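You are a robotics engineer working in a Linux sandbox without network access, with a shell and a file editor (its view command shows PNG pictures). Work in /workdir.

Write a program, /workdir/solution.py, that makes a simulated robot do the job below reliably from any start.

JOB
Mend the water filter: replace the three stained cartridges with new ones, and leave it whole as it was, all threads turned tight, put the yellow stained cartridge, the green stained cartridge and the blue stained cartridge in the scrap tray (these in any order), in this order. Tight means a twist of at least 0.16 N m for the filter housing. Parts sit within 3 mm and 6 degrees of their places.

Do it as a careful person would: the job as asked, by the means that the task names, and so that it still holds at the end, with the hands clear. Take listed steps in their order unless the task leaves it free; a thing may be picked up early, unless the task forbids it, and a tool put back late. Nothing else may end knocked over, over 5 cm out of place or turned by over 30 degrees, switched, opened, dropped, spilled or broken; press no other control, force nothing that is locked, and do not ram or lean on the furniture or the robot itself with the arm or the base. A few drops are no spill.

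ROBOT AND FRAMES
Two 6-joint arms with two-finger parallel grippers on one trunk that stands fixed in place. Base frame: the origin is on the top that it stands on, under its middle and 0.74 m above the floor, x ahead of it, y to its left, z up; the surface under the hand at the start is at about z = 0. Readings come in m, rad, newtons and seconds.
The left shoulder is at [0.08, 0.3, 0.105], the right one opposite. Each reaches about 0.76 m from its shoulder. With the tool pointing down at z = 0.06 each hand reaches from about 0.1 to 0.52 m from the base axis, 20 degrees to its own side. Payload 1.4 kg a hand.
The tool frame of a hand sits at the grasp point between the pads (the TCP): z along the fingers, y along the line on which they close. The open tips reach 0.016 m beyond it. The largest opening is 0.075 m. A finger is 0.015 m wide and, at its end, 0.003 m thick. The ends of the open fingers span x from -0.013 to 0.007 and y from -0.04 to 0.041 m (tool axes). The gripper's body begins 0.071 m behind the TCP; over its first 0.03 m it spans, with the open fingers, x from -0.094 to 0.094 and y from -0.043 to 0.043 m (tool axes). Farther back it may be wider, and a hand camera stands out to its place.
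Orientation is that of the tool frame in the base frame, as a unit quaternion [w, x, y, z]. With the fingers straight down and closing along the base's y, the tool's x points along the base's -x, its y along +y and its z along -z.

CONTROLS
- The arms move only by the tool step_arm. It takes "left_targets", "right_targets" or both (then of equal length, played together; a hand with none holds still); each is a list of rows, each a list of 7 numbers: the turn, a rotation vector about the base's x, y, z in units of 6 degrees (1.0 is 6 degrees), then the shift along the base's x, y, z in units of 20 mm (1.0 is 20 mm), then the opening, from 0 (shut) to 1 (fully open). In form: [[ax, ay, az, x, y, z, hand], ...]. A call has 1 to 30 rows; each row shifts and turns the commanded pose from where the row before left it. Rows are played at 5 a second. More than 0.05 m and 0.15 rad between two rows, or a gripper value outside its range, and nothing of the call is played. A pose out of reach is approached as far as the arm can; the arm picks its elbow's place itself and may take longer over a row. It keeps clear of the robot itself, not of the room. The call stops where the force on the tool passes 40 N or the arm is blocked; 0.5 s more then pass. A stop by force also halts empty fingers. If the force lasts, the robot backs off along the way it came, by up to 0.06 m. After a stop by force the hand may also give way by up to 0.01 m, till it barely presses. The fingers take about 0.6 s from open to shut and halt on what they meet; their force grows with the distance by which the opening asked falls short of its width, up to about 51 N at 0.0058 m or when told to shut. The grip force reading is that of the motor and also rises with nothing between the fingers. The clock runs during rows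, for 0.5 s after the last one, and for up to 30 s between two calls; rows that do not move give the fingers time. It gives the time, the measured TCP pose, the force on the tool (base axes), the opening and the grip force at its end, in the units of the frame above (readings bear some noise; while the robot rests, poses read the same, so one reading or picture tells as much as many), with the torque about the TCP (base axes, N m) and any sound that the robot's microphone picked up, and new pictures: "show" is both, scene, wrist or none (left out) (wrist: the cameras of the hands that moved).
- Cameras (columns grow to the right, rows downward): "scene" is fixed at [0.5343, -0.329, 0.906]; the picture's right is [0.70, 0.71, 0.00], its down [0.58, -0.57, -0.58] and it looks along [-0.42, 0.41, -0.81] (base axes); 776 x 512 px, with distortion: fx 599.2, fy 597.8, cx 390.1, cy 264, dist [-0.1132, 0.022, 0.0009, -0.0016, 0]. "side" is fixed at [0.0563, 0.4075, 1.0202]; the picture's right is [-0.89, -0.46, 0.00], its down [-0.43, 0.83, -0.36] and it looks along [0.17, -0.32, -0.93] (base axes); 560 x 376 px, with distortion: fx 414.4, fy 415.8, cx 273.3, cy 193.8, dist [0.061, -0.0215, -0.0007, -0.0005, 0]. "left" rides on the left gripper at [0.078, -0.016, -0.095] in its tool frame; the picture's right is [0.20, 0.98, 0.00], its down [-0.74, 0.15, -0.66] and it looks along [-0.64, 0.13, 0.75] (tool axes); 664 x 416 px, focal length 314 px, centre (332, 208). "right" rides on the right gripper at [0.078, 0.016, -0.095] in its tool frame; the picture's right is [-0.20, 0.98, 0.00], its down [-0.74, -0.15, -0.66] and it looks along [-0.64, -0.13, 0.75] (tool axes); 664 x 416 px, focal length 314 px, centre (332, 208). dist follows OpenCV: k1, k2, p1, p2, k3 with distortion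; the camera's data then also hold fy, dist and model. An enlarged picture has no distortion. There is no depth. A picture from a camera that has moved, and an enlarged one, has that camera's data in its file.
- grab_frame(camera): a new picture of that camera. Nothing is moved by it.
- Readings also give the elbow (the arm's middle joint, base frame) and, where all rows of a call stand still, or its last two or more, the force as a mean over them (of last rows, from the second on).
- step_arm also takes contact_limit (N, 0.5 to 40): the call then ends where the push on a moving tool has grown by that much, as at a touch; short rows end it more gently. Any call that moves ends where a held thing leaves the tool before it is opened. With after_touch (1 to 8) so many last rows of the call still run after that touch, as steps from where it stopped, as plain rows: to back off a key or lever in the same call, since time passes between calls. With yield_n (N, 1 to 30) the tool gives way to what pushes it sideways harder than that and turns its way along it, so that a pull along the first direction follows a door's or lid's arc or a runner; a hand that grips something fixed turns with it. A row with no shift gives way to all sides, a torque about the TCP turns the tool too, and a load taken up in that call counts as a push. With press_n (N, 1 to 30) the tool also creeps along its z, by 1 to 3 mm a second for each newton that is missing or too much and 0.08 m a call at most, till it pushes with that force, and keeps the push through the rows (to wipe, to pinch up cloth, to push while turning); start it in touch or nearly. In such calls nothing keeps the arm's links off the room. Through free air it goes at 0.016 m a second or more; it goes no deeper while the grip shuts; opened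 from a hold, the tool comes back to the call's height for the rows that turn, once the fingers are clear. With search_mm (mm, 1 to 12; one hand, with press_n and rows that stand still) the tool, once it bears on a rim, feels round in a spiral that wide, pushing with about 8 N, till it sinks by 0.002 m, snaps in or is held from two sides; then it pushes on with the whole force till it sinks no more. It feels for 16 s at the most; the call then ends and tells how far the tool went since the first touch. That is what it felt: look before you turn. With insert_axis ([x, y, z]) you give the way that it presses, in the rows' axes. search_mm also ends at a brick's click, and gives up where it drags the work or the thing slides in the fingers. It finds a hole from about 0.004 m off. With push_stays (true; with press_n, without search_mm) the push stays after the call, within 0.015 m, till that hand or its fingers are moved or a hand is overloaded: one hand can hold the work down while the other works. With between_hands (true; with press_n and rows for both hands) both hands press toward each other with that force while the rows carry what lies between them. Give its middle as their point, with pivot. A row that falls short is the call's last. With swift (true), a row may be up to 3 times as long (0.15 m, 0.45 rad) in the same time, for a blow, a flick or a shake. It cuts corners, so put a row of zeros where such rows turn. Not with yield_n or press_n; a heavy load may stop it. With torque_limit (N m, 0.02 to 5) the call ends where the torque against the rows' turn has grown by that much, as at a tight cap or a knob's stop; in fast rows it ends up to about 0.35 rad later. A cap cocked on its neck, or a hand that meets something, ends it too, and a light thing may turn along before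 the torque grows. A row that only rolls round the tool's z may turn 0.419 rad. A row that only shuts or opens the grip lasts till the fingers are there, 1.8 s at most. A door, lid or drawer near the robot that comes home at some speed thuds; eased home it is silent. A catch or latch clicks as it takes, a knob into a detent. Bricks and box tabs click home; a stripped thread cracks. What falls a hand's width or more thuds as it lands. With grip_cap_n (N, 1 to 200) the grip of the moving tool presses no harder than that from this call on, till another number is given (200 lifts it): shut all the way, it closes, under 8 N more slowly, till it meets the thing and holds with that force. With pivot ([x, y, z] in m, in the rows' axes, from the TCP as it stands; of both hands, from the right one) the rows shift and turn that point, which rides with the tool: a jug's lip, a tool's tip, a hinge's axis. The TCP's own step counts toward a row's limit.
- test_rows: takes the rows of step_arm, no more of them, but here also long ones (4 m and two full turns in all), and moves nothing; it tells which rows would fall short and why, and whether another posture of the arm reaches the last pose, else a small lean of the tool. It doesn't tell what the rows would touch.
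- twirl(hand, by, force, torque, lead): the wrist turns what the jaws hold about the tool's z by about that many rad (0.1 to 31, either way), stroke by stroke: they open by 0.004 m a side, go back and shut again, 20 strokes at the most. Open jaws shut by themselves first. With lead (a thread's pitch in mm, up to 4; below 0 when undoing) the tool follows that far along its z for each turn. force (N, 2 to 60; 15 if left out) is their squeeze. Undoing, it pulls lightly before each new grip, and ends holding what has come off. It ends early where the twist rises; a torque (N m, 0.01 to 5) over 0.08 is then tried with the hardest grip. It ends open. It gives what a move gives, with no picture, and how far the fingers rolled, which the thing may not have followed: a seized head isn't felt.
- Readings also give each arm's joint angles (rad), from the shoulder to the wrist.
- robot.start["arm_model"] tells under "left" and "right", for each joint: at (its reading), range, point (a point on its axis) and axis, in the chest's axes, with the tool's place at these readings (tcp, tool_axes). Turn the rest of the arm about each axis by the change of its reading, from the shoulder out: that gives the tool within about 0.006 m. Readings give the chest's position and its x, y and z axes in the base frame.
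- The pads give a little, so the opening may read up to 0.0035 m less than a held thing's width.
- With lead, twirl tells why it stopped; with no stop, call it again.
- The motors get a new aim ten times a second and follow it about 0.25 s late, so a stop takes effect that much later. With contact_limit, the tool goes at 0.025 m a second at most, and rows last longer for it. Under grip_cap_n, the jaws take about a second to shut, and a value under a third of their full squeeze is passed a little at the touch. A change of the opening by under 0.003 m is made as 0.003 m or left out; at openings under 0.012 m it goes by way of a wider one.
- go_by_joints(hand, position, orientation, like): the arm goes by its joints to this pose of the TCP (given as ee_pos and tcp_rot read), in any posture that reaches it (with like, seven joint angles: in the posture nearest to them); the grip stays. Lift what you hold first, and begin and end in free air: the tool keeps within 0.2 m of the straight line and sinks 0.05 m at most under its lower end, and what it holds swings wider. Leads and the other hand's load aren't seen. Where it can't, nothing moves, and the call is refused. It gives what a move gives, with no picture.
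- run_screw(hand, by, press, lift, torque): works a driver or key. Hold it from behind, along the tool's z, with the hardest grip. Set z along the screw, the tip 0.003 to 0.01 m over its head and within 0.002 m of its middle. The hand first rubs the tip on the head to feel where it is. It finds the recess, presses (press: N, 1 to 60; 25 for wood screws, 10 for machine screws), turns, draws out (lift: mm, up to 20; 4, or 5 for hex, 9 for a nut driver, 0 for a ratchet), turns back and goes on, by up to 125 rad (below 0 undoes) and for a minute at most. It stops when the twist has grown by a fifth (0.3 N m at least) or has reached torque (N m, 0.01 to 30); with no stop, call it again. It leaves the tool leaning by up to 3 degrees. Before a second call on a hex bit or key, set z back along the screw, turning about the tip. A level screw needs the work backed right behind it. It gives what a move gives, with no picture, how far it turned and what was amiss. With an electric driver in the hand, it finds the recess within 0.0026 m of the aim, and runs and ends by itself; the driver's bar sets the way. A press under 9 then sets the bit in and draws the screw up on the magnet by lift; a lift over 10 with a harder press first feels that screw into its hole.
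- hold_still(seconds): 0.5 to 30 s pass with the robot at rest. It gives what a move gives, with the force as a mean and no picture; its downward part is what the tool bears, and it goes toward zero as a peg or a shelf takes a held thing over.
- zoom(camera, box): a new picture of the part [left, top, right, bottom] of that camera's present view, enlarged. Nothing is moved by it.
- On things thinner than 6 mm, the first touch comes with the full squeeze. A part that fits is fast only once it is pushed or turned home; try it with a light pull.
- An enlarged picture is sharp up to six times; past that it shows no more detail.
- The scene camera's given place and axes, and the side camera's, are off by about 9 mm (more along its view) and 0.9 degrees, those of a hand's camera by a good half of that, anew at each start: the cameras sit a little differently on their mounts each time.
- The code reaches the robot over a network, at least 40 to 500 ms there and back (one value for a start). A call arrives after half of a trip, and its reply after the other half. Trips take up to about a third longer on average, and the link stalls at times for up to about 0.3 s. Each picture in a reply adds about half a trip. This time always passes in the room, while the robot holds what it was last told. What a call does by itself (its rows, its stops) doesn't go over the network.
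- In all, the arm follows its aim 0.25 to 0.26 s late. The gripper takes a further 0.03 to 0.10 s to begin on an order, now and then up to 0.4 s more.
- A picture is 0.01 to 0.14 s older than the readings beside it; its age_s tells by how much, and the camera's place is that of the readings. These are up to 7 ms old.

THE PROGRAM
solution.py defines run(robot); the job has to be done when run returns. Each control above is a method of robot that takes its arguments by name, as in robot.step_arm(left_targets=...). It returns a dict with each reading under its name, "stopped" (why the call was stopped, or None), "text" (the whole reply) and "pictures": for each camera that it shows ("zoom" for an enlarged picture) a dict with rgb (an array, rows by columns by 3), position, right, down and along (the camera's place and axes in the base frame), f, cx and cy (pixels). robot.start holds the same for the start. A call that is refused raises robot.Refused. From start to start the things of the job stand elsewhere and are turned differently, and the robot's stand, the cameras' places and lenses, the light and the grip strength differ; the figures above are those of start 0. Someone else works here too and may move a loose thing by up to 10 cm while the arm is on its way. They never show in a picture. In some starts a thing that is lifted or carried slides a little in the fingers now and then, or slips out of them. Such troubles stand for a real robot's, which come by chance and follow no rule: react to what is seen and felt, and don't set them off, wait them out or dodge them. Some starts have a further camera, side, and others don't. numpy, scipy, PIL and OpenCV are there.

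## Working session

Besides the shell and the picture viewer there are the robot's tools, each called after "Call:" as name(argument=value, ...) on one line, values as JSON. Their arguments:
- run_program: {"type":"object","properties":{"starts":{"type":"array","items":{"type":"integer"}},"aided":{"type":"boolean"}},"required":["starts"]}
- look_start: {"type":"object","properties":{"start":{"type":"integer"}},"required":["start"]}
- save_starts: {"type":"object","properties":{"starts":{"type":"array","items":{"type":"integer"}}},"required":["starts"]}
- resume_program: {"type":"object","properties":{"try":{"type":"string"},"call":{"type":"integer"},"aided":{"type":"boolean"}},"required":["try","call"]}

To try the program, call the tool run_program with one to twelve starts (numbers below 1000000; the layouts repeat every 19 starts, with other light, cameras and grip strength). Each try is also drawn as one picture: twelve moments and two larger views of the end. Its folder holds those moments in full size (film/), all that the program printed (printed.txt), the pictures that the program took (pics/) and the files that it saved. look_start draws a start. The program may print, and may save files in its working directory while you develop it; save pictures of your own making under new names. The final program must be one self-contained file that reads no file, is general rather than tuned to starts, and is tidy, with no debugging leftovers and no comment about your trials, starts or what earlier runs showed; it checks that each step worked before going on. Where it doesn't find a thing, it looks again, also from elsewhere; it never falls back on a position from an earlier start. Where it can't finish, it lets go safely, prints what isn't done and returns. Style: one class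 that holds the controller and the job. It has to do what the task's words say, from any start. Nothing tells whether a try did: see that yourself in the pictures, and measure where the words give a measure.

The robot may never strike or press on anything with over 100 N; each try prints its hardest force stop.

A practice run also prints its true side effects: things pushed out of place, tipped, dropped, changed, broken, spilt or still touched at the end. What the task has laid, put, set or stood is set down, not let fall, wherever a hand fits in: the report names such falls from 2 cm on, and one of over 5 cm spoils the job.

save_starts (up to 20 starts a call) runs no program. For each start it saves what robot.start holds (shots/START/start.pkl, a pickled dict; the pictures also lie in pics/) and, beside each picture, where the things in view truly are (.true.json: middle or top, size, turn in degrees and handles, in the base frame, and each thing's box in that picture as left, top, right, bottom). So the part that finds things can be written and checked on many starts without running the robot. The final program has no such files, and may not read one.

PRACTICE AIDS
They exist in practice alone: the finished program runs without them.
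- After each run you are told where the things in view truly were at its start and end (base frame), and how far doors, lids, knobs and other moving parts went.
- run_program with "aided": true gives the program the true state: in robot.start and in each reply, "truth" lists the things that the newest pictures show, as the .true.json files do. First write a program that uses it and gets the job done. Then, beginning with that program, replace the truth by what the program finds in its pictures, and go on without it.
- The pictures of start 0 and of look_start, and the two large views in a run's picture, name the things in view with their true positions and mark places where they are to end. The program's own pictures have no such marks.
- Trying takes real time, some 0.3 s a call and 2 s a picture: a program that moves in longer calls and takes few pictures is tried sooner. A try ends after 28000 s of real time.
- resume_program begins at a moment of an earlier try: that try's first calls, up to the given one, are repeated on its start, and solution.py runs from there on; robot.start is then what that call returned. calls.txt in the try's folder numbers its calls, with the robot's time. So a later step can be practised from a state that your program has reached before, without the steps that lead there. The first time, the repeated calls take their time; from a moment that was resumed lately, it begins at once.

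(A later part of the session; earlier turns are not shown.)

```bash
cd /workdir && cat src/d_class.py
```

```text
class FilterMender:
    """The controller and the job. A RuntimeError is a setback, after which the job is resumed."""

    def __init__(self, robot):
        self.robot, self.reading = robot, robot.start
        self.random = np.random.default_rng(0)
        self.arms = [Record(name=name, side=side, model=np.zeros(18), sights=[], tips=None,
                            lag=np.outer([-1, 1], FRICTION_LAG), gap=FULL_GAP, load=None,
                            grasp=None, rest=None) for name, side in SIDES.items()]
        for arm in self.arms:
            arm.first = arm.command = self.motors(arm)
        self.cameras = {name: Record(turn=np.eye(3), shift=np.zeros(3), doubt=FIXED_DOUBT,
                                     first=None)
                        for name in ('scene', 'side') if name in robot.start['pictures']}
        self.centre = self.row = self.tray = self.working = None
        self.housings, self.stained, self.new = ({
            colour: make_thing(name.format(colour), colour, bands(colour), depth)
            for colour in COLOURS} for name, bands, depth in (
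                ('the housing of the {} station', lambda colour: HOUSING_BANDS, .013),
                ('the {} stained cartridge', partial(cartridge_bands, pleats='brown'), .022),
                ('the new {} cartridge', partial(cartridge_bands, pleats='pale'), .022)))
        self.things = [*self.housings.values(), *self.stained.values(), *self.new.values()]
        for housing in self.housings.values():
            housing.free, housing.tight = False, True

    # ------------------------------------------------------------ readings and controls

    def call(self, control, **arguments):
        try:
            reply = getattr(self.robot, control)(**arguments)
        except self.robot.Refused as refusal:
            raise RuntimeError(f'{control} was refused: {refusal}') from refusal
        if 'left_joint angles' in reply:
            self.reading = reply
        return reply

    def read(self, arm, name):
        return np.array(self.reading[f'{arm.name}_{name}'], float)

    def motors(self, arm):
        return np.delete(self.read(arm, 'joint angles'), 2)

    def angles(self, arm):
        """The angles of the links, which trail their motors by the backlash."""
        q = self.motors(arm)
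        return q + BACKLASH * np.clip((q - arm.command) / .008, -1, 1)

    def pose(self, arm):
        return true_pose(arm.side, self.angles(arm), arm.model)[:2]

    def send(self, arm, commands, **options):
        """Play commanded joint angles as rows; tells whether they all ran."""
        commands = np.vstack([arm.command, *commands])
        places, axes, _ = forward(arm.side, commands)
        rows, opening = [], arm.gap / FULL_GAP
        for i in range(1, len(commands)):
            spin, shift = turn_vector(axes[i] @ axes[i - 1].T), places[i] - places[i - 1]
            count = int(max(np.linalg.norm(spin) / .145, np.linalg.norm(shift) / .048)) + 1
            rows += [[*(np.r_[spin / (6 * DEG), shift / .02] / count).tolist(), opening]] * count
        rows += [[0.] * 6 + [opening]] * (1 if rows else 2)
        arm.command, arm.rest = commands[-1], None
        for first in range(0, len(rows), 30):
            reply = self.call('step_arm', **{f'{arm.name}_targets': rows[first:first + 30]},
                              **options)
            if reply['stopped'] or 'out of reach' in reply['text']:
                self.realign(arm)
                if reply['stopped'] and not options:
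                    raise RuntimeError(f"the {arm.name} arm was {reply['stopped']}")
                return False
        return True

    def realign(self, arm):
        """Set the commanded pose to the measured one, so that it is known again."""
        arm.command, self.working = self.motors(arm), arm
        self.call('go_by_joints', hand=arm.name, position=self.read(arm, 'ee_pos').tolist(),
                  orientation=self.read(arm, 'tcp_rot').tolist(),
                  like=self.read(arm, 'joint angles').tolist())

    def drive(self, arm, path, learn=.5, **options):
        """Follow joint angles, each command leading by the lag that friction gives its joint."""
        if arm is not self.working:
            self.realign(arm)
        start = anchor = self.angles(arm)
        lead, way, commands = arm.command - anchor, np.zeros(6), []
        for q in path:
            going = (way * (q - anchor) > 0) | (np.abs(q - anchor) > .003)
            start = np.where(going & (way * (q - anchor) < 0), anchor, start)
            way, anchor = np.where(going, np.sign(q - anchor), way), np.where(going, q, anchor)
            lead = np.where(going, np.where(way > 0, arm.lag[1], arm.lag[0]), lead)
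            commands.append(np.clip(anchor + lead, JOINT_LOW + .005, JOINT_HIGH - .005))
        done = self.send(arm, commands, **options)
        for joint in np.flatnonzero(np.abs(anchor - start) > .006) if done else ():
            lag = np.clip((arm.command - self.angles(arm))[joint] * way[joint], -.01, .05)
            known = arm.lag[int(way[joint] > 0)]
            known[joint] += learn * (lag * way[joint] - known[joint])
        return done

    def straight(self, arm, start, end, step=.015, swing=.08):
        """Joint angles along the straight way between two poses."""
        spin, shift = turn_vector(end[1] @ start[1].T), end[0] - start[0]
        t = eased(int(max(np.linalg.norm(shift) / step, np.linalg.norm(spin) / swing)) + 1)[:, None]
        path = true_angles(arm.side, start[0] + t * shift, turn(t * spin) @ start[1], arm.model)
        if joint_margin(path).min() < 0:
            raise RuntimeError(f'the {arm.name} arm cannot reach along its way')
        return path

    def line(self, arm, place, axes, step=.015, swing=.08, **options):
        return self.drive(arm, self.straight(arm, self.pose(arm), (place, axes), step, swing),
                          **options)

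    def approach(self, arm, place, axes, tolerance):
        """Come down to a pose by a run-up, repeated until the lags it learns put the tool there."""
        goal = true_angles(arm.side, place, axes, arm.model)
        back = true_angles(arm.side, place + .015 * UP, axes, arm.model) - goal
        back[[0, 4, 5]] = 1e-6
        start = goal + np.sign(back) * np.maximum(np.abs(back), [.008, .012, .012, .012, .012, .012])
        point = arm.grasp.foot if arm.load else np.zeros(3)
        for _ in range(4):
            lead_in = self.straight(arm, self.pose(arm), true_pose(arm.side, start, arm.model))
            self.drive(arm, [*lead_in, start, *start + np.outer(eased(4), goal - start)], learn=.9)
            now, turned = self.pose(arm)
            miss = now - place + (turned - axes) @ point
            if np.linalg.norm(miss * [1, 1, .5]) < tolerance:
                break

    def set_fingers(self, arm, gap):
        arm.gap = gap
        self.send(arm, [])

    def holds(self, arm, thing):
        return (abs(self.read(arm, 'finger_gap') - 2 * thing.radius + .001) < .003
                and self.read(arm, 'finger_force') > 6)

    def grip(self, arm, thing):
        self.set_fingers(arm, 2 * thing.radius - SQUEEZE)
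        if not self.holds(arm, thing):
            self.set_fingers(arm, arm.gap)
        if not self.holds(arm, thing):
            raise RuntimeError(f'the fingers did not get hold of {thing.name}')

    # ------------------------------------------------------------ what stands where

    def station(self, colour):
        return self.centre + (COLOURS.index(colour) - 1) * STATION_PITCH * heading(self.row)

    def placed(self, *but):
        return [thing for thing in self.things if thing.site not in (None, 'hand')
                and not any(thing is other for other in but)]

    def filter_parts(self):
        return ([ring(colour, self.station(colour)) for colour in COLOURS]
                + [housing for housing in self.housings.values() if housing.tight])

    def blinds(self, *but):
        """Everything that may hide something else from a camera."""
        necks = [part([(.025, 0, NECK_HEIGHT, 'white')], self.station(c)) for c in COLOURS]
        return self.placed(*but) + necks

    def robot_base(self):
        return np.mean([arm.model[6:9] for arm in self.arms], 0) * [1, 1, 0]

    def solids(self, *but):
        """Everything that stands on the table; the leaflet leans behind the filter."""
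        base = self.robot_base()
        found = [column(base, .05, .12), column(base, .025, 1)]
        found += [column(base + arm_base(arm.side) * [1, 1, 0], .05, .16) for arm in self.arms]
        found += [column(t.foot, t.radius, t.length, t.axis) for t in self.placed(*but)]
        if self.centre is not None:
            axes, origin = about(2, self.row), self.centre * [1, 1, 0]
            found += [solid(origin + axes @ centre, half, radius, axes @ about(0, lean))
                      for centre, half, radius, lean in FILTER_SOLIDS]
        if self.tray:
            axes = about(2, self.tray.angle)
            for i, sign in product((0, 1), (-1, 1)):
                centre = self.tray.centre + sign * TRAY_HALF[i] * axes[:, i] + TRAY_RIM / 2 * UP
                half = np.r_[np.where(np.arange(2) == i, .002, TRAY_HALF), TRAY_RIM / 2]
                found.append(solid(centre, half, 0, axes))
        return found

    def clearance(self, arm, q, but=(), loaded=True, gap=FULL_GAP):
        """For each posture: the least distance of the arm, and of its load, from anything."""
        place, axes, joints = true_pose(arm.side, q, arm.model)
        balls = hand_balls(arm.side, gap)
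        if arm.load and loaded:
            balls = np.vstack([balls, load_balls(arm.grasp)])
        points = place[..., None, :] + balls[:, :3] @ np.swapaxes(axes, -1, -2)
        other = self.robot_base() + arm_base(-arm.side) * [1, 1, 0]
        solids = self.solids(*but) + [column(other, .1, .5)]
        upper, offset = joints[..., 1:2, :] - joints[..., :1, :], points - joints[..., :1, :]
        along = np.clip((offset * upper).sum(-1) / (upper * upper).sum(-1), 0, 1)
        girth = .04 + .021 * ramp(along, .3, .12)
        upper_arm = np.linalg.norm(offset - along[..., None] * upper, axis=-1) - girth
        table = points[..., 2] + .008 * (np.arange(len(balls)) < 2)
        nearest = np.min([distance(points, solids), table, upper_arm], 0)
        forearm = distance(forearm_points(arm.side, q, joints), solids) - .045
        return np.minimum((nearest - balls[:, 3]).min(-1), forearm.min(-1))

    # ------------------------------------------------------------ travelling

    def route(self, arm, goal):
        """Joint angles of start, two waypoints and goal of a short way that keeps clear."""
        start = self.angles(arm)
        ends = self.clearance(arm, np.array([start, goal]))
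        t = np.linspace(0, 3, 37)[:, None]
        blend = np.maximum(1 - np.abs(t - np.arange(4)), 0)
        mean = start + np.outer([.25, .75], goal - start)
        spread, best = np.outer([1, 1], [.2, .2, .25, .25, .15, .15]), None
        for count in (1, 60, 50, 50, 40, 40):
            noise = self.random.normal(size=(count, 2, 6)) + self.random.normal(size=(count, 1, 6))
            noise[0] = 0
            routes = np.concatenate([np.tile(start, (count, 1, 1)), mean + .7 * spread * noise,
                                     np.tile(goal, (count, 1, 1))], 1)
            q = blend @ routes
            steps = np.linalg.norm(np.diff(q, axis=1), axis=-1)
            gone = np.cumsum(steps, 1)
            wanted = np.minimum(np.minimum(ends[0] + .04 * gone, ends[1] + .04 * (gone[:, -1:] - gone)),
                                .025)
            lack = np.maximum(wanted - self.clearance(arm, q[:, 1:]) - .002, 0).max(1)
            limit = np.minimum(joint_margin(routes[:, 1:3]).min(1) - .05, 0)
            cost = gone[:, -1] + 150 * lack - 30 * limit
            order = np.argsort(cost)
            if best is None or cost[order[0]] < best[0]:
                best = cost[order[0]], lack[order[0]], routes[order[0]]
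            if count == 1 and best[1] == 0:
                return np.array([start, goal])
            if count > 1:
                mean, spread = best[2][1:3], .7 * spread
        if best[1] > .012:
            raise RuntimeError(f'the {arm.name} arm finds no clear way')
        return best[2]

    def travel(self, arm, goal):
        route = self.route(arm, goal)
        gone = np.r_[0, np.cumsum(np.abs(np.diff(route, axis=0)).max(1) + 1e-6)]
        t = gone[-1] * eased(int(gone[-1] / .075) + 2)
        self.drive(arm, np.column_stack([np.interp(t, gone, angles) for angles in route.T]))
        if arm.load and not self.holds(arm, arm.load):
            raise RuntimeError(f'{arm.load.name} slipped out of the fingers')
        if np.linalg.norm(self.pose(arm)[0] - true_pose(arm.side, goal, arm.model)[0]) > .024:
            raise RuntimeError(f'the {arm.name} arm met something on its way')

    def rest(self, arm, outward=REST_TURNS[0], reach=.23):
        """Fold the arm above everything; turned outward, it is in nobody's way."""
        if arm.rest != outward:
            azimuth = arm.side * outward
            place = arm_base(arm.side) + reach * heading(azimuth) + .125 * UP
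            self.travel(arm, inverse(arm.side, place, attitude(azimuth, 25 * DEG)))
            arm.rest = outward

    def make_room(self, arm):
        for other in self.arms:
            if other is not arm:
                self.rest(other)

    # ------------------------------------------------------------ the fixed cameras

    def fixed_view(self, name, **zoom):
        reply = self.call('zoom' if zoom else 'grab_frame', camera=name, **zoom)
        camera = self.cameras[name]
        view = make_view(reply['pictures']['zoom' if zoom else name], camera.doubt, name)
        view.eye, view.axes = camera.turn @ view.eye + camera.shift, camera.turn @ view.axes
        if camera.first is None:
            camera.first = view.rgb
        view.blinds = [link for arm in self.arms
                       for link in link_parts(arm.side, self.angles(arm), arm.model)]
        return view

    def enlarged(self, view, target, half):
        """The part of a fixed camera's view round the target; a hand camera is near enough."""
        if view.name not in self.cameras:
            return view
        size = np.array(view.rgb.shape[1::-1])
        reach = half * view.focal[0] / np.linalg.norm(target - view.eye) * size / size[1]
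        reach = np.minimum(reach, size / 2 - 1)
        centre = np.clip(project(view, target), reach, size - reach)
        return self.fixed_view(view.name, box=[int(x) for x in (*centre - reach, *centre + reach)])

    def survey(self):
        """Lists of views of the table: by the fixed cameras past the arms, then by the hands."""
        for outward in REST_TURNS:
            for arm in self.arms:
                self.rest(arm, outward)
            yield [self.fixed_view(name) for name in self.cameras]
< truncated lines 286-838 >
... on its station')

    def wiggle(self, arm, place, axes):
        """Circle and twist the load a little while it bears lightly on a rim."""
        t = np.linspace(0, 1, 25)[1:]
        radius = .004 * np.sin(np.pi * t)[:, None]
        self.drive(arm, true_angles(arm.side, place + radius * heading(4 * np.pi * t),
                                    about(2, .2 * np.sin(2 * np.pi * t)) @ axes, arm.model), learn=0)

    def transfer(self, thing, site):
        """Bring the thing to its station or the tray, by way of the table if need be."""
        targets = [self.seat(thing)] if site == 'station' else self.tray_places(thing)
        merit, arm, grasp, target = self.plan(thing, targets, site)
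        if merit <= .15 * .2 ** thing.detours and (thing.detours < 3 or thing.site == 'hand'):
            thing.detours += 1
            return self.park(thing, site)
        if not merit:
            raise RuntimeError(f'no way was found to move {thing.name}')
        self.pick(arm, thing, grasp)
        if site == 'station':
            return self.insert(arm)
        near = self.best_way(arm, thing, arm.grasp, target, site).hover
        if not (self.seek_tray(arm, near) and all(other.site for other in self.things)):
            raise RuntimeError('the scrap tray is not where it was')
        merit, _, _, target = self.plan(thing, self.tray_places(thing), site)
        if merit:
            self.set_down(arm, target, site)

    def park(self, thing, site):
        """Stand the thing on the table, where it can be taken again for the given site."""
        goal = self.seat(thing) if site == 'station' else self.tray_places(thing)[0]
        merit, arm, grasp, target = self.plan(thing, self.table_places(thing), 'table',
                                              self.merits(thing, goal, site))
        if not merit:
            raise RuntimeError(f'no way was found to move {thing.name}')
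        self.pick(arm, thing, grasp)
        self.set_down(arm, target, 'table')

    def stand_up(self, thing):
        """Stand a fallen thing on the table; first, if need be, drag it clear or lay it anew."""
        places = self.table_places(thing)[::2]
        plans = [self.plan(thing, places, 'table')]
        if plans[0][0] < .25:
            onward = np.max([self.merits(thing, place, 'table') for place in places[:60:6]], 0)
            centres = np.array([place.foot for place in places]) + thing.radius * UP
            roomy = centres[distance(centres, self.solids(thing)) > .08]
            targets = [centred(thing.bands, centre, axis) for centre in roomy[::2]
                       for axis in heading(SPINS[::2])]
            plans.append(self.plan(thing, targets, 'table', onward))
        merit, arm, grasp, target = max(plans, key=lambda plan: plan[0] * (1 + (plan is plans[0])))
        if merit < .12 and thing.site != 'hand' and self.drag(thing):
            return
        if not merit:
            raise RuntimeError(f'no way was found to move {thing.name}')
        self.pick(arm, thing, grasp)
        self.set_down(arm, target, 'table')

    def plan_drag(self, thing, arms):
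        """The arm, the pose just above the thing's back, and the shift that gives it most room."""
        way = Record(merit=0)
        for arm, tilt in product(arms, np.array([90, -90, 70, -70]) * DEG):
            grasp = grasp_of(thing, tilt, thing.length / 2, thing.radius + .032)
            place, axes, hover, merit = self.ways(arm, thing, grasp, thing, .04, thing.radius)
            merit *= ramp(-axes[:, 2, 2], .6, 1)
            i = merit.argmax()
            if merit[i] > way.merit:
                way = Record(merit=merit[i], arm=arm, place=place[i], axes=axes[i], hover=hover[i])
        if not way.merit:
            return None
        shifts = np.arange(7)[:, None, None] * .01 * heading(SPINS)
        core = thing.foot + np.outer(np.linspace(.01, thing.length - .01, 5), thing.axis)
        room = distance(core + shifts[..., None, :], self.solids(thing))
        gain = (np.minimum(room, .07).mean(-1)
                - 9 * (room[0].min() - np.minimum.accumulate(room.min(-1))))
        q = true_angles(way.arm.side, way.place + shifts, way.axes, way.arm.model)
        hand = np.minimum(self.clearance(way.arm, q, [thing], gap=thing.radius), joint_margin(q))
        gain[np.minimum.accumulate(hand) < .002] = -1
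        way.shift = shifts.reshape(-1, 3)[gain.argmax()]
        return way if gain.max() > gain[0, 0] + .003 else None

    def drag(self, thing):
        """Slide a lying thing clear under the fingertips; tells whether there was a way to."""
        way = self.plan_drag(thing, self.arms)
        if not way:
            return False
        arm = way.arm
        self.inspect(arm, thing, way.hover)
        way = thing.fallen and self.plan_drag(thing, [arm])
        if not way:
            return True
        self.travel(arm, way.hover)
        self.set_fingers(arm, thing.radius)
        self.approach(arm, way.place + .012 * way.axes[:, 2], way.axes, .003)
        place, axes, _ = forward(arm.side, arm.command)
        self.send(arm, [inverse(arm.side, place + t * way.shift, axes)
                        for t in [0] * 8 + [*eased(20)]], press_n=3)
        self.realign(arm)
        self.line(arm, self.pose(arm)[0] + .05 * UP, way.axes, step=.006)
        thing.foot = thing.foot + way.shift
        self.set_fingers(arm, FULL_GAP)
        self.inspect(arm, thing, self.angles(arm))
        return True

    # ------------------------------------------------------------ the threads

    def plan_strokes(self, housing, arms):
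        """The longest stroke that has room: the arm, the axes at its ends, and the way in."""
        best, target = Record(value=0), part(housing.bands, housing.foot)
        for arm, tilt in product(arms, TILTS[:7]):
            grasp = grasp_of(housing, tilt)
            _, axes, _, merit = self.ways(arm, housing, grasp, target, 0)
            _, _, hover, access = self.ways(arm, housing, grasp, target, .045)
            for first, steps in product(range(len(SPINS)), range(3, 10)):
                span = np.arange(first, first + steps + 1) % len(SPINS)
                entry = span[access[span].argmax()]
                value = (min(merit[span].min(), 1.5 * access[entry], .5) * steps ** .7
                         * (1 - .5 * abs(tilt - 20 * DEG)) * (1 + .1 * merit[span].mean()))
                if value > best.value:
                    best = Record(value=value, arm=arm, ends=axes[span[[0, -1]]],
                                  entry=axes[entry], hover=hover[entry])
        if not best.value:
            raise RuntimeError(f'there is no room to turn {housing.name}')
        return best

    def wind(self, housing, way, amount):
        """Turn a housing by strokes, undoing it if way is 1; tells whether the thread ended."""
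        strokes = self.plan_strokes(housing, self.arms)
        arm, turned, ended = strokes.arm, 0, False
        self.inspect(arm, housing, strokes.hover)
        strokes = self.plan_strokes(housing, [arm])
        first, last = strokes.ends[::way]
        self.travel(arm, strokes.hover)
        self.check(arm, housing)
        self.line(arm, housing.foot + housing.grip_height * UP, strokes.entry)
        while turned < amount and not ended:
            place = housing.foot + housing.grip_height * UP
            self.line(arm, place, first, swing=.11)
            self.grip(arm, housing)
            housing.free = housing.tight = False
            before = self.pose(arm)[1]
            if way > 0 and housing.foot[2] < DECK + THREAD_RISE / 2:
                self.line(arm, place + .002 * UP, last, swing=.1, learn=0)
            else:
                ended = self.stroke(arm, place + (.003 if way > 0 else -.002) * UP, last, way)
            step = abs(turn_vector(self.pose(arm)[1] @ before.T)[2])
            height = housing.foot[2] + way * step * THREAD_PITCH / (2 * np.pi)
            housing.foot = np.r_[housing.foot[:2], np.clip(height, DECK, DECK + THREAD_RISE)]
            turned += step
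            self.set_fingers(arm, FULL_GAP)
        self.line(arm, place, strokes.entry, swing=.11)
        self.line(arm, place + .04 * UP, strokes.entry)
        return arm, ended

    def stroke(self, arm, place, last, way):
        """Turn to the last axes, and feel into each rise of the twist; tells if the thread ended."""
        for _ in range(4):
            if way * turn_vector(last @ self.pose(arm)[1].T)[2] < .1:
                break
            arrived = self.line(arm, place, last, swing=.075, learn=0, torque_limit=.3)
            if arrived and -way * self.read(arm, 'moment')[2] < TIGHT_TWIST - .1:
                break
            if self.meets_stop(arm, way):
                return True
        return False

    def meets_stop(self, arm, way):
        """Turn on in small steps; tells whether the twist rose as at the end of a thread."""
        felt = 0
        for count in range(7):
            place, axes, _ = forward(arm.side, arm.command)
            onward = inverse(arm.side, place, about(2, way * 3 * DEG) @ axes)
            if joint_margin(onward) < .01:
                break
            self.send(arm, [onward])
            twist = -way * self.read(arm, 'moment')[2]
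            felt += twist * (twist > TIGHT_TWIST)
            if felt > 1.6 * TIGHT_TWIST:
                return True
            if count > 1 and twist < TIGHT_TWIST / 2:
                break
        return False

    def unscrew(self, housing):
        risen = (housing.foot[2] - DECK) / THREAD_PITCH * 2 * np.pi * (not housing.tight)
        self.wind(housing, 1, max(THREAD_TURN - risen, 0) + 2.2)
        housing.free = True

    def tighten(self, housing):
        arm, tight = self.wind(housing, -1, THREAD_TURN + 2.5 * np.pi)
        self.inspect(arm, housing, self.angles(arm))
        if not (tight and housing.seated and housing.foot[2] < DECK + .002):
            housing.seated = housing.seated and housing.foot[2] < DECK + THREAD_RISE / 2
            raise RuntimeError(f'{housing.name} did not come tight')
        housing.tight, housing.foot, housing.axis = True, self.station(housing.colour), UP

    # ------------------------------------------------------------ the job

    def next_step(self):
        """The first thing that is still to do, or None."""
        if self.centre is None:
            return self.find_filter
        for arm in self.arms:
            if len(arm.sights) < 6:
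                return partial(self.calibrate, arm)
        if not self.tray:
            return self.find_tray
        if any(thing.site is None for thing in self.things):
            return self.find_things
        held = [arm.load for arm in self.arms if arm.load]
        for thing in held or self.things:
            if thing.fallen and not (thing.site == 'tray' and thing is self.stained[thing.colour]):
                return partial(self.stand_up, thing)
        for colour in COLOURS:
            housing, stained, new = self.housings[colour], self.stained[colour], self.new[colour]
            if housing.site == 'station' and not (housing.free or new.seated and housing.seated):
                return partial(self.unscrew, housing)
            if not new.seated:
                if housing.site in ('station', 'hand'):
                    return partial(self.park, housing, 'station')
                if stained.site in ('station', 'hand'):
                    return partial(self.park, stained, 'tray')
                return partial(self.transfer, new, 'station')
            if not housing.seated:
                return partial(self.transfer, housing, 'station')
            if not housing.tight:
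                return partial(self.tighten, housing)
        for stained in held or self.stained.values():
            if stained.site != 'tray':
                return partial(self.transfer, stained, 'tray')
        return None

    def free_hands(self):
        """After a setback: note a lost load, let go of what is fixed, and rise into free air."""
        for arm in (arm for arm in self.arms if arm.rest is None):
            if arm.load and not self.holds(arm, arm.load):
                arm.load.foot = carried(arm.grasp, *self.pose(arm)).foot
                arm.load.site, arm.load = None, None
            if not arm.load and arm.gap < FULL_GAP:
                self.set_fingers(arm, min(arm.gap + SQUEEZE + FINGER_ROOM, FULL_GAP))
            place, axes = self.pose(arm)
            q = true_angles(arm.side, place + np.outer(np.arange(1, 13) * .01, UP), axes, arm.model)
            q = np.vstack([self.angles(arm), q[np.cumprod(joint_margin(q) > .04) > 0]])
            self.drive(arm, q[:np.minimum(self.clearance(arm, q), .02).argmax() + 1], learn=0)
            arm.gap = arm.gap if arm.load else FULL_GAP

    def begin(self):
        for arm in self.arms:
            x, y, _ = self.pose(arm)[0]
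            self.line(arm, np.array([x - .04, y, .2]), attitude(0., 20 * DEG))

    def attempt(self, step):
        """Take a step; tells whether it went without a setback."""
        try:
            step()
            return True
        except (RuntimeError, ValueError, IndexError) as setback:
            print(f'Setback: {setback}.')
            if step != self.free_hands:
                self.attempt(self.free_hands)
            return False

    def not_done(self):
        left = [f'{new.name} is not in the filter' for new in self.new.values() if not new.seated]
        left += [f'{item.name} is not tight' for item in self.housings.values() if not item.tight]
        return left + [f'{stained.name} is not in the scrap tray'
                       for stained in self.stained.values() if stained.site != 'tray']

    def put_aside(self, arm):
        """Set the load down on the table, standing or lying, so that the job can be given up."""
        thing = arm.load
        places = self.table_places(thing)[:60:3]
        places += [centred(thing.bands, place.foot + thing.radius * UP, axis)
                   for place in places[:5] for axis in heading(SPINS[::3])]
        merit, _, _, target = self.plan(thing, places, 'table')
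        if not merit:
            raise RuntimeError(f'no place was found for {thing.name}')
        self.set_down(arm, target, 'table')

    def work(self):
        setbacks = 0
        for _ in range(90):
            step = self.next_step()
            if step is None or setbacks > 20:
                break
            if not self.attempt(step):
                setbacks += 8 if step == self.find_things else 1
        for arm in self.arms:
            if arm.load:
                self.attempt(partial(self.put_aside, arm))
        for arm in self.arms:
            self.attempt(partial(self.rest, arm))
        left = self.not_done()
        print(f"Not done: {'; '.join(left)}." if left else 'The job is done.')


def run(robot):
    mender = FilterMender(robot)
    mender.attempt(mender.begin)
    mender.work()
```

```bash
cd /workdir && sed -n 284,570p src/d_class.py
```

```text
                self.rest(arm, outward)
            yield [self.fixed_view(name) for name in self.cameras]
        for arm in self.arms:
            self.make_room(arm)
            for outward in SWEEP_TURNS:
                self.rest(arm, outward, .19)
                yield [self.hand_view(arm)]

    def set_filter(self, centre, row):
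        """Move the filter in the mind, and with it all that stands on its stations."""
        if self.centre is not None:
            axes = about(2, row - self.row)
            for thing in self.things:
                if thing.site == 'station':
                    thing.foot, thing.axis = centre + axes @ (thing.foot - self.centre), axes @ thing.axis
        self.centre, self.row = np.r_[centre[:2], DECK], row

    def find_filter(self):
        for views in self.survey():
            found = []
            for view in views:
                _, centre, row = sight_filter(view)
                if centre is None:
                    continue
                seen = fit(self.enlarged(view, centre + .05 * UP, .15), whole_filter(centre, row),
                           FILTER_SHIFTS[2], wide=True)
                if seen.edges > 120 and seen.share > .35 and seen.score > .55:
                    found.append((seen.edges * seen.score * -view.axes[2, 2], seen.parts))
            if found:
                break
        else:
            raise RuntimeError('the filter was not found')
        self.set_filter(*filter_place(max(found, key=lambda pair: pair[0])[1]))
        for thing in (*self.housings.values(), *self.stained.values()):
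            thing.foot, thing.site, thing.seated = self.station(thing.colour), 'station', True
        self.correct_cameras()

    def correct_cameras(self):
        """Correct the poses of the fixed cameras by how the filter looks to them."""
        for views in islice(self.survey(), len(REST_TURNS)):
            for whole in (view for view in views if view.doubt == FIXED_DOUBT):
                view = self.enlarged(whole, self.centre + .05 * UP, .17)
                seen = fit(view, self.filter_parts(), FILTER_SHIFTS[1], wide=True)
                if seen.edges > 100 and seen.share > .35 and seen.score > .55:
                    camera, (there, row) = self.cameras[view.name], filter_place(seen.parts)
                    spin = about(2, self.row - row)
                    camera.turn = spin @ seen.view.axes @ view.axes.T
                    camera.shift = (self.centre + spin @ (seen.view.eye - there)
                                    - camera.turn @ view.eye)
                    camera.doubt = CORRECTED_DOUBT
            if all(camera.doubt == CORRECTED_DOUBT for camera in self.cameras.values()):
                break

    def find_tray(self):
        for views in self.survey():
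            score, centre, angle = max((sight_tray(view, self.blinds()) for view in views),
                                       key=lambda found: found[0])
            if score > .5:
                self.tray = Record(centre=centre, angle=angle)
                if self.seek_tray(self.nearest_arm(centre)):
                    return
        raise RuntimeError('the scrap tray was not found')

    def candidates(self, view, thing, centre, half):
        """The best few (score, part) for where the thing may stand or, once moved, lie."""
        others, solids = self.blinds(thing), self.solids(thing)
        spots = grid(centre * [1, 1, 0], half, .005)
        spots[:, 2] = self.floor(spots)
        lying, changed, found = [], np.ones(view.rgb.shape[:2], np.float32), []
        if thing.foot is not None:
            lying = heading(SPINS if thing.bands is HOUSING_BANDS else SPINS[:12])
        if thing.bands is HOUSING_BANDS and view.name in self.cameras:
            changed = changes(view.rgb, self.cameras[view.name].first)
        for (height, axes), on_deck in product(((thing.length / 2, [UP]), (thing.radius, lying)),
                                               (False, True)):
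            centres = spots[(spots[:, 2] > TRAY_FLOOR) == on_deck] + height * UP
            centres = centres[distance(centres, solids) > thing.radius - .008]
            found += [(score * (1 - .3 * on_deck), item) for axis in axes for score, item
                      in sightings(view, thing.bands, centres, axis, others, changed)]
        best = []
        for score, item in sorted(found, key=lambda pair: -pair[0]):
            if score > .45 and not any(np.linalg.norm(middle(item) - middle(other)) < .03
                                       and upright(item) == upright(other) for _, other in best):
                best.append((score, item))
        return best[:4]

    def examine(self, view, thing, guess):
        """How well, from 0 to 1, the thing's outline fits near the guess, and the part that fits."""
        score, share = (.45, .28) if self.in_tray(middle(guess)) else (.62, .45)
        guesses, freedom = [guess], ON_TABLE
        if not upright(guess) or guess.foot[2] > DECK / 2:
            freedom = ANYHOW
        if not upright(guess) and thing.bands is HOUSING_BANDS:
            guesses.append(centred(thing.bands, middle(guess), -guess.axis))
        for wide in (False, True):
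            fits = [fit(view, [item], freedom, self.blinds(thing), wide) for item in guesses]
            seen = max(fits, key=lambda seen: seen.score + .2 * seen.share + .1 * (seen is fits[0]))
            if seen.score > score and seen.share > share and seen.edges > 25:
                return seen.score * seen.share, seen.parts[0]
        return 0, None

    def settle(self, thing, findings):
        """Take the best of the findings to be the thing; tells whether there was any."""
        quality, item = max(findings, key=lambda found: found[0], default=(0, None))
        if quality:
            thing.foot, thing.axis, thing.seated = item.foot, item.axis, False
            thing.site = 'tray' if self.in_tray(middle(item)) else 'table'
            thing.fallen = not upright(item) or item.foot[2] > DECK / 2
            if item.axis[2] > .95 and np.linalg.norm(item.foot - self.seat(thing).foot) < .025:
                thing.site, thing.fallen = 'station', False
        return quality > 0

    def floor(self, places):
        """The height of the surface at the places: table, tray or the filter's deck."""
        centre, half, _, _ = FILTER_SOLIDS[0]
        local = (places - self.centre) @ about(2, self.row) - centre
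        return DECK * (np.abs(local) < half)[..., :2].all(-1) + TRAY_FLOOR * self.in_tray(places)

    def in_tray(self, places, margin=0.):
        if not self.tray:
            return np.zeros(places.shape[:-1], bool)
        local = (places - self.tray.centre) @ about(2, self.tray.angle)
        return (np.abs(local[..., :2]) < TRAY_HALF - margin).all(-1)

    def find_things(self):
        """Find every thing whose place is not known, then take a close look at it."""
        unknown = [thing for thing in self.things if thing.site is None]
        for thing in (thing for thing in unknown if thing.foot is not None):
            seat = self.seat(thing)
            if np.linalg.norm((thing.foot - seat.foot)[:2]) < .1:
                thing.site, thing.foot, thing.axis, thing.fallen = 'station', seat.foot, UP, False
                if self.seek(self.nearest_arm(seat.foot), thing):
                    return
        for views in self.survey():
            for thing in (thing for thing in self.things if thing.site is None):
                guesses = sorted(((score, view, guess) for view in views for score, guess
                                  in self.candidates(view, thing, TABLE_MIDDLE, TABLE_HALF)),
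                                 key=lambda found: -found[0])
                self.settle(thing, [self.examine(self.enlarged(view, middle(item), .15), thing, item)
                                    for score, view, item in guesses[:5]
                                    if score > .75 * guesses[0][0]])
            missing = [thing for thing in self.things if thing.site is None]
            if not missing:
                break
        else:
            raise RuntimeError(f'{missing[0].name} was not found')
        for thing in sorted(unknown, key=lambda thing: -thing.foot[1]):
            self.inspect(self.nearest_arm(middle(thing)), thing)

    def nearest_arm(self, place):
        return min(self.arms, key=lambda arm: .15 * bool(arm.load)
                   + abs(np.linalg.norm(place - arm_base(arm.side)) - .35))

    # ------------------------------------------------------------ the hand cameras

    def hand_view(self, arm):
        """A picture from the hand, placed by the arm's model; a load is measured in it too."""
        picture = self.call('grab_frame', camera=arm.name)['pictures'][arm.name]
        view = make_view(picture, HAND_DOUBTS[(len(arm.sights) + 4) // 5], arm.name)
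        (place, axes), (eye, optics) = self.pose(arm), camera_mount(arm.side, arm.model)
        view.eye, view.axes = place + axes @ eye, axes @ optics
        fingers = finger_parts(self.read(arm, 'finger_gap'))
        view.blinds = [carried(item, place, axes) for item in fingers]
        if arm.load:
            self.measure_load(arm, view)
            view.blinds.append(carried(arm.grasp, place, axes))
        return view

    def viewpoints(self, arm, points, blinds, room=.02, along=None):
        """Postures near the points, and how well the hand camera sees them from each.

        If a direction is given, it is better to look along it, either way.
        """
        draw, centre = partial(self.random.uniform, size=700), points.mean(0)
        radial = np.arctan2(*(centre - arm_base(arm.side))[1::-1])
        azimuth = radial + draw(-1, 1) * draw(.3, 1.7)
        tilt = draw(0, .65)
        if arm.load:
            tilt = np.arctan2(-arm.grasp.axis[0], -arm.grasp.axis[2]) + draw(-.25, .1)
        place = centre - draw(-.03, .2)[:, None] * heading(azimuth + draw(-.6, .6))
        place[:, 2] = draw(.14, .27)
        axes = attitude(azimuth, tilt)
        q = true_angles(arm.side, place, axes, arm.model)
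        usable = joint_margin(q) > .08
        usable[usable] = self.clearance(arm, q[usable]) > room
        place, axes, (eye, optics) = place[usable], axes[usable], camera_mount(arm.side, arm.model)
        local = (points - place[:, None]) @ axes
        sight = (local - eye) @ optics
        shown = (np.abs(sight[..., :2]) < sight[..., 2:] * [.95, .6]).all(-1)
        shown &= ~hidden(local, eye, finger_parts(arm.gap) + ([arm.grasp] if arm.load else []))
        eyes = place + axes @ eye
        shown &= ~hidden(np.broadcast_to(points, local.shape), eyes[:, None], blinds)
        if not shown.any():
            raise RuntimeError(f'the {arm.name} hand finds no place to look from')
        slant = 1 if along is None else ramp(np.abs(unit(eyes - centre) @ along), -.2, .75)
        return q[usable], slant * (shown * ramp(sight[..., 2], .7, .22)).mean(1)

    def look(self, arm, points, blinds, near, visited, along=None):
        """Take a picture of the points from a posture like near and unlike those visited."""
        self.make_room(arm)
        q, shown = self.viewpoints(arm, points, blinds, along=along)
        merit = shown - (0 if near is None else .25 * np.linalg.norm(q - near, axis=1))
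        for old in visited:
            merit -= .5 * ramp(np.linalg.norm(q - old, axis=1), .7, 0)
        visited.append(q[merit.argmax()])
        self.travel(arm, visited[-1])
        return self.hand_view(arm)

    def calibrate(self, arm):
        """Learn the arm's errors from views of the filter in postures that differ widely."""
        self.make_room(arm)
        parts, visited = self.filter_parts(), []
        brightest = self.robot.start['pictures'][arm.name]['rgb'].max(2)
        while len(arm.sights) < 6:
            if len(visited) > 11:
                raise RuntimeError(f'the {arm.name} hand camera does not see the filter')
            q, shown = self.viewpoints(arm, marks(parts), [], .04 if arm.sights else .055)
            novelty = np.min([np.linalg.norm(q - old, axis=1) for old in visited] or [0 * shown], 0)
            merit = np.minimum(shown, .65) + .3 * np.minimum(novelty, 1.5) * (len(arm.sights) > 0)
            high = true_pose(arm.side, q, arm.model)[0][:, 2] > .17
            visited.append(q[(merit + .1 * shown + .2 * np.minimum(novelty, .5) + high).argmax()])
            self.travel(arm, visited[-1])
            view = self.hand_view(arm)
            brightest = np.maximum(brightest, view.rgb.max(2))
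            tips = fingertips(brightest, arm.side)
            arm.tips = None if tips is None else (tips - view.centre) / view.focal
            seen = fit(view, parts, STILL, self.blinds(*parts), wide=True)
            if seen.edges > 100 and seen.share > .45 and seen.score > .6:
                floor = camera_spread(seen.pivot - seen.view.eye, (.1 * DEG, .0005))
                spread = np.linalg.inv(seen.certainty + np.eye(6)) + floor
                arm.sights.append((self.angles(arm), seen.view.eye, seen.view.axes, seen.pivot,
                                   np.linalg.cholesky(np.linalg.inv(spread)).T))
                self.solve_model(arm)

    def solve_model(self, arm):
        q, eyes, optics, pivots, weights = map(np.array, zip(*arm.sights))
        levers = np.einsum('nj,nji->ni', pivots - eyes, optics)
        first = forward(arm.side, arm.first)[0]

        def misses(model):
            place, axes, _ = true_pose(arm.side, q, model)
            eye, mount = camera_mount(arm.side, model)
            seem = np.c_[turn_vector(axes @ mount @ optics.transpose(0, 2, 1)),
                         place + np.einsum('nij,nj->ni', axes, eye + levers @ mount.T) - pivots]
            found = [model / MODEL_SPREAD, np.einsum('nij,nj->ni', weights, seem).ravel(),
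                     (true_pose(arm.side, arm.first, model)[0] - first) / [.025, .025, .012]]
            if arm.tips is not None:
                sight = (FINGERTIP + np.outer([-1, 1], [0, .039, 0]) - eye) @ mount
                found.append((sight[:, :2] / sight[:, 2:] - arm.tips).ravel() / .002)
            return np.concatenate(found)

        arm.model = least_squares(misses, arm.model, x_scale=MODEL_SPREAD, loss='soft_l1',
                                  f_scale=2., max_nfev=25).x

    def measure_filter(self, view, close=False):
        """Update the filter's place; gives the view as corrected by it, or None.

        From close by, only the rings are trusted.
        """
        parts = self.filter_parts()[:3 if close else None]
        for wide in (False,) if close else (False, True):
            seen = fit(view, parts, FILTER_SHIFTS[2 * wide], self.blinds(*parts), wide)
            if seen.edges > (20 if close else 50) and seen.share > .5 and (close or seen.score > .6):
                self.set_filter(*filter_place(seen.parts))
                return seen.view
        return None

    def measure(self, view, thing):
        """Update the thing's place from a view of a hand camera; tells whether it was seen."""
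        if thing.site != 'station':
            findings = [self.examine(view, thing, thing)]
            if findings[0][0] < .5:
                findings += [self.examine(view, thing, guess) for _, guess
                             in self.candidates(view, thing, middle(thing), .14)]
            return self.settle(thing, findings) and (thing.site != 'station'
                                                     or self.measure(view, thing))
        view = self.measure_filter(view)
        if view is None:
            return False
        for wide in (False, True):
            seen = fit(view, [thing], ON_STATION, self.blinds(thing), wide)
            if seen.edges > 30 and seen.share > .45 and seen.score > .55:
                thing.foot, thing.axis = seen.parts[0].foot, seen.parts[0].axis
                offset = thing.foot - self.station(thing.colour)
                thing.seated = (np.hypot(*offset[:2]) < .004 and thing.axis[2] > np.cos(4 * DEG)
                                and offset[2] < self.seat_height(thing) + .003)
                return True
```

```bash
cd /workdir && sed -n 570,842p src/d_class.py
```

```text
                return True
        return False

    def seat_height(self, thing):
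        return THREAD_RISE if thing.bands is HOUSING_BANDS else 0.

    def station_marks(self, colour):
        rings = [ring(other, self.station(other)) for other in (*COLOURS, colour)]
        return marks(rings + [housing for housing in self.housings.values() if housing.tight])[::2]

    def seek(self, arm, thing, near=None):
        """Measure a thing with the hand camera, from up to three places; tells if it was seen."""
        points, visited = marks([thing]), []
        blinds = [other for other in self.placed(thing) if other.site != 'station']
        if thing.site == 'station':
            points = np.vstack([points, points, self.station_marks(thing.colour)])
        else:
            blinds = self.placed(thing)
        along = thing.axis if thing.fallen and near is None else None
        for _ in range(3):
            if self.measure(self.look(arm, points, blinds, near, visited, along), thing):
                return True
        if not thing.tight:
            thing.site, thing.seated = None, False
        return False

    def inspect(self, arm, thing, near=None):
        if not self.seek(arm, thing, near):
            raise RuntimeError(f'{thing.name} is not where it was')

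    def check(self, arm, thing):
        """A last look from just above a thing; gives the small shift that it shows."""
        seen = fit(self.hand_view(arm), [thing], NEARBY, self.blinds(thing))
        if seen.sought > 40 and seen.share < .35 and seen.score < .85:
            raise RuntimeError(f'{thing.name} has been moved')
        before = thing.foot
        if seen.edges > 30:
            thing.foot = seen.parts[0].foot
        return thing.foot - before

    def measure_tray(self, view):
        """Update the tray's place from a view of a hand camera; tells whether it was seen.

        If it has been moved, all that it holds has to be found again.
        """
        score, centre, angle = sight_tray(view, self.blinds(), self.tray)
        if score > .6:
            if np.linalg.norm(centre - self.tray.centre) > .025:
                self.forget_scrap()
            self.tray = Record(centre=centre, angle=angle)
        return score > .6

    def forget_scrap(self):
        for thing in (thing for thing in self.things if thing.site == 'tray'):
            thing.site = None

    def seek_tray(self, arm, near=None):
        """Measure the tray with the hand camera, from up to three places; tells if it was seen."""
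        rim = self.tray.centre + grid(TRAY_RIM * UP, TRAY_HALF + .001, .02) @ about(2, -self.tray.angle)
        rim, visited = rim[~self.in_tray(rim, .01)], []
        if not any(self.measure_tray(self.look(arm, rim, self.placed(), near, visited))
                   for _ in range(3)):
            self.tray = None
            self.forget_scrap()
        return bool(self.tray)

    def measure_load(self, arm, view):
        """Update how the load lies in the fingers."""
        place, axes = self.pose(arm)
        view = Record(**{**vars(view), 'doubt': (.02 * DEG, .0001)})
        fits = []
        for slack in (1, 2, 3.5):
            fits.append(fit(view, [carried(arm.grasp, place, axes)], slack * IN_FINGERS, (),
                            slack > 1, axes, place))
            if fits[-1].edges > 30 and min(fits[-1].share, fits[-1].score) > .55:
                break
        seen = max(fits, key=lambda seen: seen.share + .5 * seen.score)
        if seen.edges > 30 and seen.share > .45:
            arm.grasp = seen_from(seen.parts[0], place, axes)

    # ------------------------------------------------------------ planning grasps

    def rise(self, thing, site):
        """How far the thing has to go straight up to be free, and the open hand to be above it."""
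        if site == 'station' and thing.bands is HOUSING_BANDS:
            return CARTRIDGE_LENGTH + .012 - THREAD_RISE
        return .06

    def ways(self, arm, thing, grasp, target, rise, gap=None):
        """Tool poses that have the grasped thing at the target, for each spin, with their merit."""
        axes = frame(target.axis) @ about(2, SPINS) @ frame(grasp.axis).T
        place = target.foot - axes @ grasp.foot
        heights = np.outer([0, rise / 2, rise], UP)[:, None]
        q = true_angles(arm.side, place + heights, axes, arm.model)
        merit = ramp(joint_margin(q).min(0), .05, .2)
        usable = merit > 0
        if usable.any():
            low = self.clearance(arm, q[:2, usable], [thing], False, gap or thing.opening).min(0)
            room = np.minimum(low, self.clearance(arm, q[2, usable], [thing], False))
            merit[usable] = np.minimum(merit[usable], ramp(room, .003, .022))
        merit *= 1 - .15 * np.abs(q[0, :, 4] - np.pi / 2) - .08 * np.abs(q[0, :, 5])
        return place, axes, q[2], merit

    def best_way(self, arm, thing, grasp, target, site):
        rise = self.rise(thing, site)
        place, axes, hover, merit = self.ways(arm, thing, grasp, target, rise)
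        i = merit.argmax()
        if merit[i] <= 0:
            raise RuntimeError(f'the {arm.name} hand has no room for {thing.name}')
        return Record(place=place[i], axes=axes[i], hover=hover[i], above=place[i] + rise * UP)

    def merits(self, thing, target, site):
        """For each arm and grasp: how well the thing can be taken from the target or put there."""
        rise = self.rise(thing, site)
        return np.array([[self.ways(arm, thing, grasp, target, rise)[3].max() * (1 - .02 * rank)
                          for rank, grasp in enumerate(grasps(thing))] for arm in self.arms])

    def seat(self, thing):
        return part(thing.bands, self.station(thing.colour) + self.seat_height(thing) * UP)

    def tray_places(self, thing):
        """Places in the tray, those first that have room around them and leave most to the rest."""
        axes = about(2, self.tray.angle)
        feet = self.tray.centre + grid(TRAY_FLOOR * UP, TRAY_HALF - .043, .018) @ axes.T
        others = [middle(other) for other in self.placed(thing)]
        room = np.linalg.norm((feet[:, None] - others)[..., :2], axis=-1).min(1)
        far = np.linalg.norm(feet - self.centre, axis=1)
        order = np.argsort(-np.minimum(room, .075) - .05 * far)
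        return [part(thing.bands, feet[i]) for i in order if room[i] > .05]

    def table_places(self, thing):
        """Bare places on the table, those first that have room around them and are near."""
        feet = grid(TABLE_MIDDLE, (.25, .45), .025)
        free = np.any([bare(self.fixed_view(name), feet, thing.radius + .015)
                       for name in self.cameras], 0)
        room = distance(feet + .02 * UP, self.solids(thing)) - thing.radius
        ahead = (feet - self.centre) @ heading(self.row + np.pi / 2)
        reach = np.min([np.linalg.norm((feet - arm_base(arm.side))[:, :2], axis=1)
                        for arm in self.arms], 0)
        cost = (np.linalg.norm(feet - self.station(thing.colour), axis=1) + 5 * np.maximum(.07 - room, 0)
                + 2 * np.maximum(.22 - reach, 0) + 2 * np.maximum(.14 - ahead, 0))
        free &= (room > .025) & ~self.in_tray(feet, -.03) & (ahead > -.05)
        return [part(thing.bands, feet[i]) for i in np.argsort(cost) if free[i]]

    def plan(self, thing, targets, site, onward=None):
        """The (merit, arm, grasp, target) for a transfer; onward are the merits of its next goal."""
        holder = [arm for arm in self.arms if arm.load is thing]
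        source = None if holder else self.merits(thing, thing, thing.site)
        best = (0, None, None, None)
        for rank, target in enumerate(targets[:60]):
            if best[0] > .8 - .015 * rank:
                break
            there = self.merits(thing, target, site)
            if holder:
                arm, grasp = holder[0], holder[0].grasp
                merit = self.ways(arm, thing, grasp, target, self.rise(thing, site))[3].max()
            else:
                both = np.minimum(source, there) + .01 * (source + there) * (source * there > 0)
                i, k = np.unravel_index(both.argmax(), both.shape)
                merit, arm, grasp = both[i, k], self.arms[i], grasps(thing)[k]
            if onward is not None:
                merit = min(merit, .05 + np.minimum(there, onward).max())
            if merit * (1 - .01 * rank) > best[0]:
                best = (merit * (1 - .01 * rank), arm, grasp, target)
        return best

    # ------------------------------------------------------------ handling

    def pick(self, arm, thing, grasp):
        if arm.load is thing:
            return
        self.inspect(arm, thing, self.best_way(arm, thing, grasp, thing, thing.site).hover)
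        way = self.best_way(arm, thing, grasp, thing, thing.site)
        self.travel(arm, true_angles(arm.side, way.place + .055 * UP, way.axes, arm.model))
        shift, arm.gap = self.check(arm, thing), thing.opening
        self.approach(arm, way.place + shift, way.axes, .002)
        self.grip(arm, thing)
        grasp = seen_from(thing, *self.pose(arm))
        grasp.foot[1] -= (grasp.foot - (grasp.foot @ grasp.axis) * grasp.axis)[1]
        if thing.site == 'station' and thing.bands is HOUSING_BANDS:
            thing.free = self.comes_up(arm, way.axes)
            if not thing.free:
                raise RuntimeError(f'{thing.name} is still on its thread')
        arm.load, arm.grasp, thing.site, thing.seated = thing, grasp, 'hand', False
        self.line(arm, way.above, way.axes, step=.01, learn=.3)
        if not self.holds(arm, thing):
            raise RuntimeError(f'{thing.name} slipped out of the fingers')

    def comes_up(self, arm, axes):
        """Pull lightly; tells whether what the fingers hold follows."""
        before = self.pose(arm)[0]
        for pull in (.011, .016):
            self.line(arm, before + pull * UP, axes, step=.005, learn=0)
            risen = self.pose(arm)[0][2] - before[2] > .3 * pull
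            if risen or self.read(arm, 'contact_force')[2] < -8:
                break
        return risen

    def load_height(self, arm, target):
        """How far the foot of the load still is above the target."""
        return (carried(arm.grasp, *self.pose(arm)).foot - target.foot)[2]

    def lower(self, arm, way, target):
        """Let the load down until it sinks no more."""
        height = np.inf
        for push in (.002, .006, .01, .014):
            self.line(arm, way.place - push * UP, way.axes, step=.005, learn=0)
            before, height = height, self.load_height(arm, target)
            if before - height < .0015:
                break
        if height > .007:
            raise RuntimeError(f'{arm.load.name} does not come down')

    def release(self, arm, way, target, site):
        thing, left = arm.load, carried(arm.grasp, *self.pose(arm))
        self.set_fingers(arm, thing.opening)
        thing.foot, thing.axis, thing.site, arm.load = left.foot, target.axis, site, None
        self.line(arm, way.place + .06 * UP, way.axes, step=.01)
        arm.gap = FULL_GAP
        self.inspect(arm, thing, self.angles(arm))

    def set_down(self, arm, target, site):
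        thing = arm.load
        self.travel(arm, self.best_way(arm, thing, arm.grasp, target, site).hover)
        view = self.hand_view(arm)
        if site == 'tray' and not (self.measure_tray(view) and self.in_tray(target.foot, .031)
                                   and all(other.site for other in self.things)):
            raise RuntimeError('the place in the scrap tray is not where it was')
        way = self.best_way(arm, thing, arm.grasp, target, site)
        self.line(arm, way.place + .012 * UP, way.axes)
        self.lower(arm, way, target)
        self.release(arm, way, target, site)

    def line_up(self, arm, way, height):
        """Bring the load to that height over its seat, by what the hand camera shows of both."""
        for _ in range(4):
            self.approach(arm, way.place + height * UP, way.axes, .0012)
            self.measure_filter(self.hand_view(arm), close=True)
            target, load = self.seat(arm.load), carried(arm.grasp, *self.pose(arm))
            way.place, way.axes = upright_pose(arm.grasp, way.axes, target)
            if np.hypot(*(load.foot - target.foot)[:2]) < .0013 and load.axis[2] > np.cos(2 * DEG):
                break
        return target

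    def insert(self, arm):
        """Put the load on its station: a cartridge over the spigot, a housing over the neck."""
        thing, visited = arm.load, []
        near = self.best_way(arm, thing, arm.grasp, self.seat(thing), 'station').hover
        blinds = [other for other in self.placed() if other.site != 'station']
        points = self.station_marks(thing.colour)
        if not any(self.measure_filter(self.look(arm, points, blinds, near, visited))
                   for _ in range(3)):
            raise RuntimeError('the filter is not where it was')
        way = self.best_way(arm, thing, arm.grasp, self.seat(thing), 'station')
        entry = (NECK_HEIGHT - THREAD_RISE) if thing.bands is HOUSING_BANDS else SPIGOT_HEIGHT
        self.travel(arm, way.hover)
        for _ in range(3):
            target = self.line_up(arm, way, entry + .005)
            pressed = way.place + (entry - .011) * UP
            self.line(arm, pressed, way.axes, step=.004, learn=0)
            if self.load_height(arm, target) > max(entry - .006, entry / 2):
                self.wiggle(arm, pressed, way.axes)
            if self.load_height(arm, target) < max(entry - .006, entry / 2):
                if thing.bands is not HOUSING_BANDS:
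                    self.lower(arm, way, target)
                return self.release(arm, way, target, 'station')
            self.line(arm, way.place + (entry + .015) * UP, way.axes, step=.005, learn=0)
        self.line(arm, way.above, way.axes, step=.01)
        raise RuntimeError(f'{thing.name} does not go on its station')

    def wiggle(self, arm, place, axes):
        """Circle and twist the load a little while it bears lightly on a rim."""
        t = np.linspace(0, 1, 25)[1:]
```

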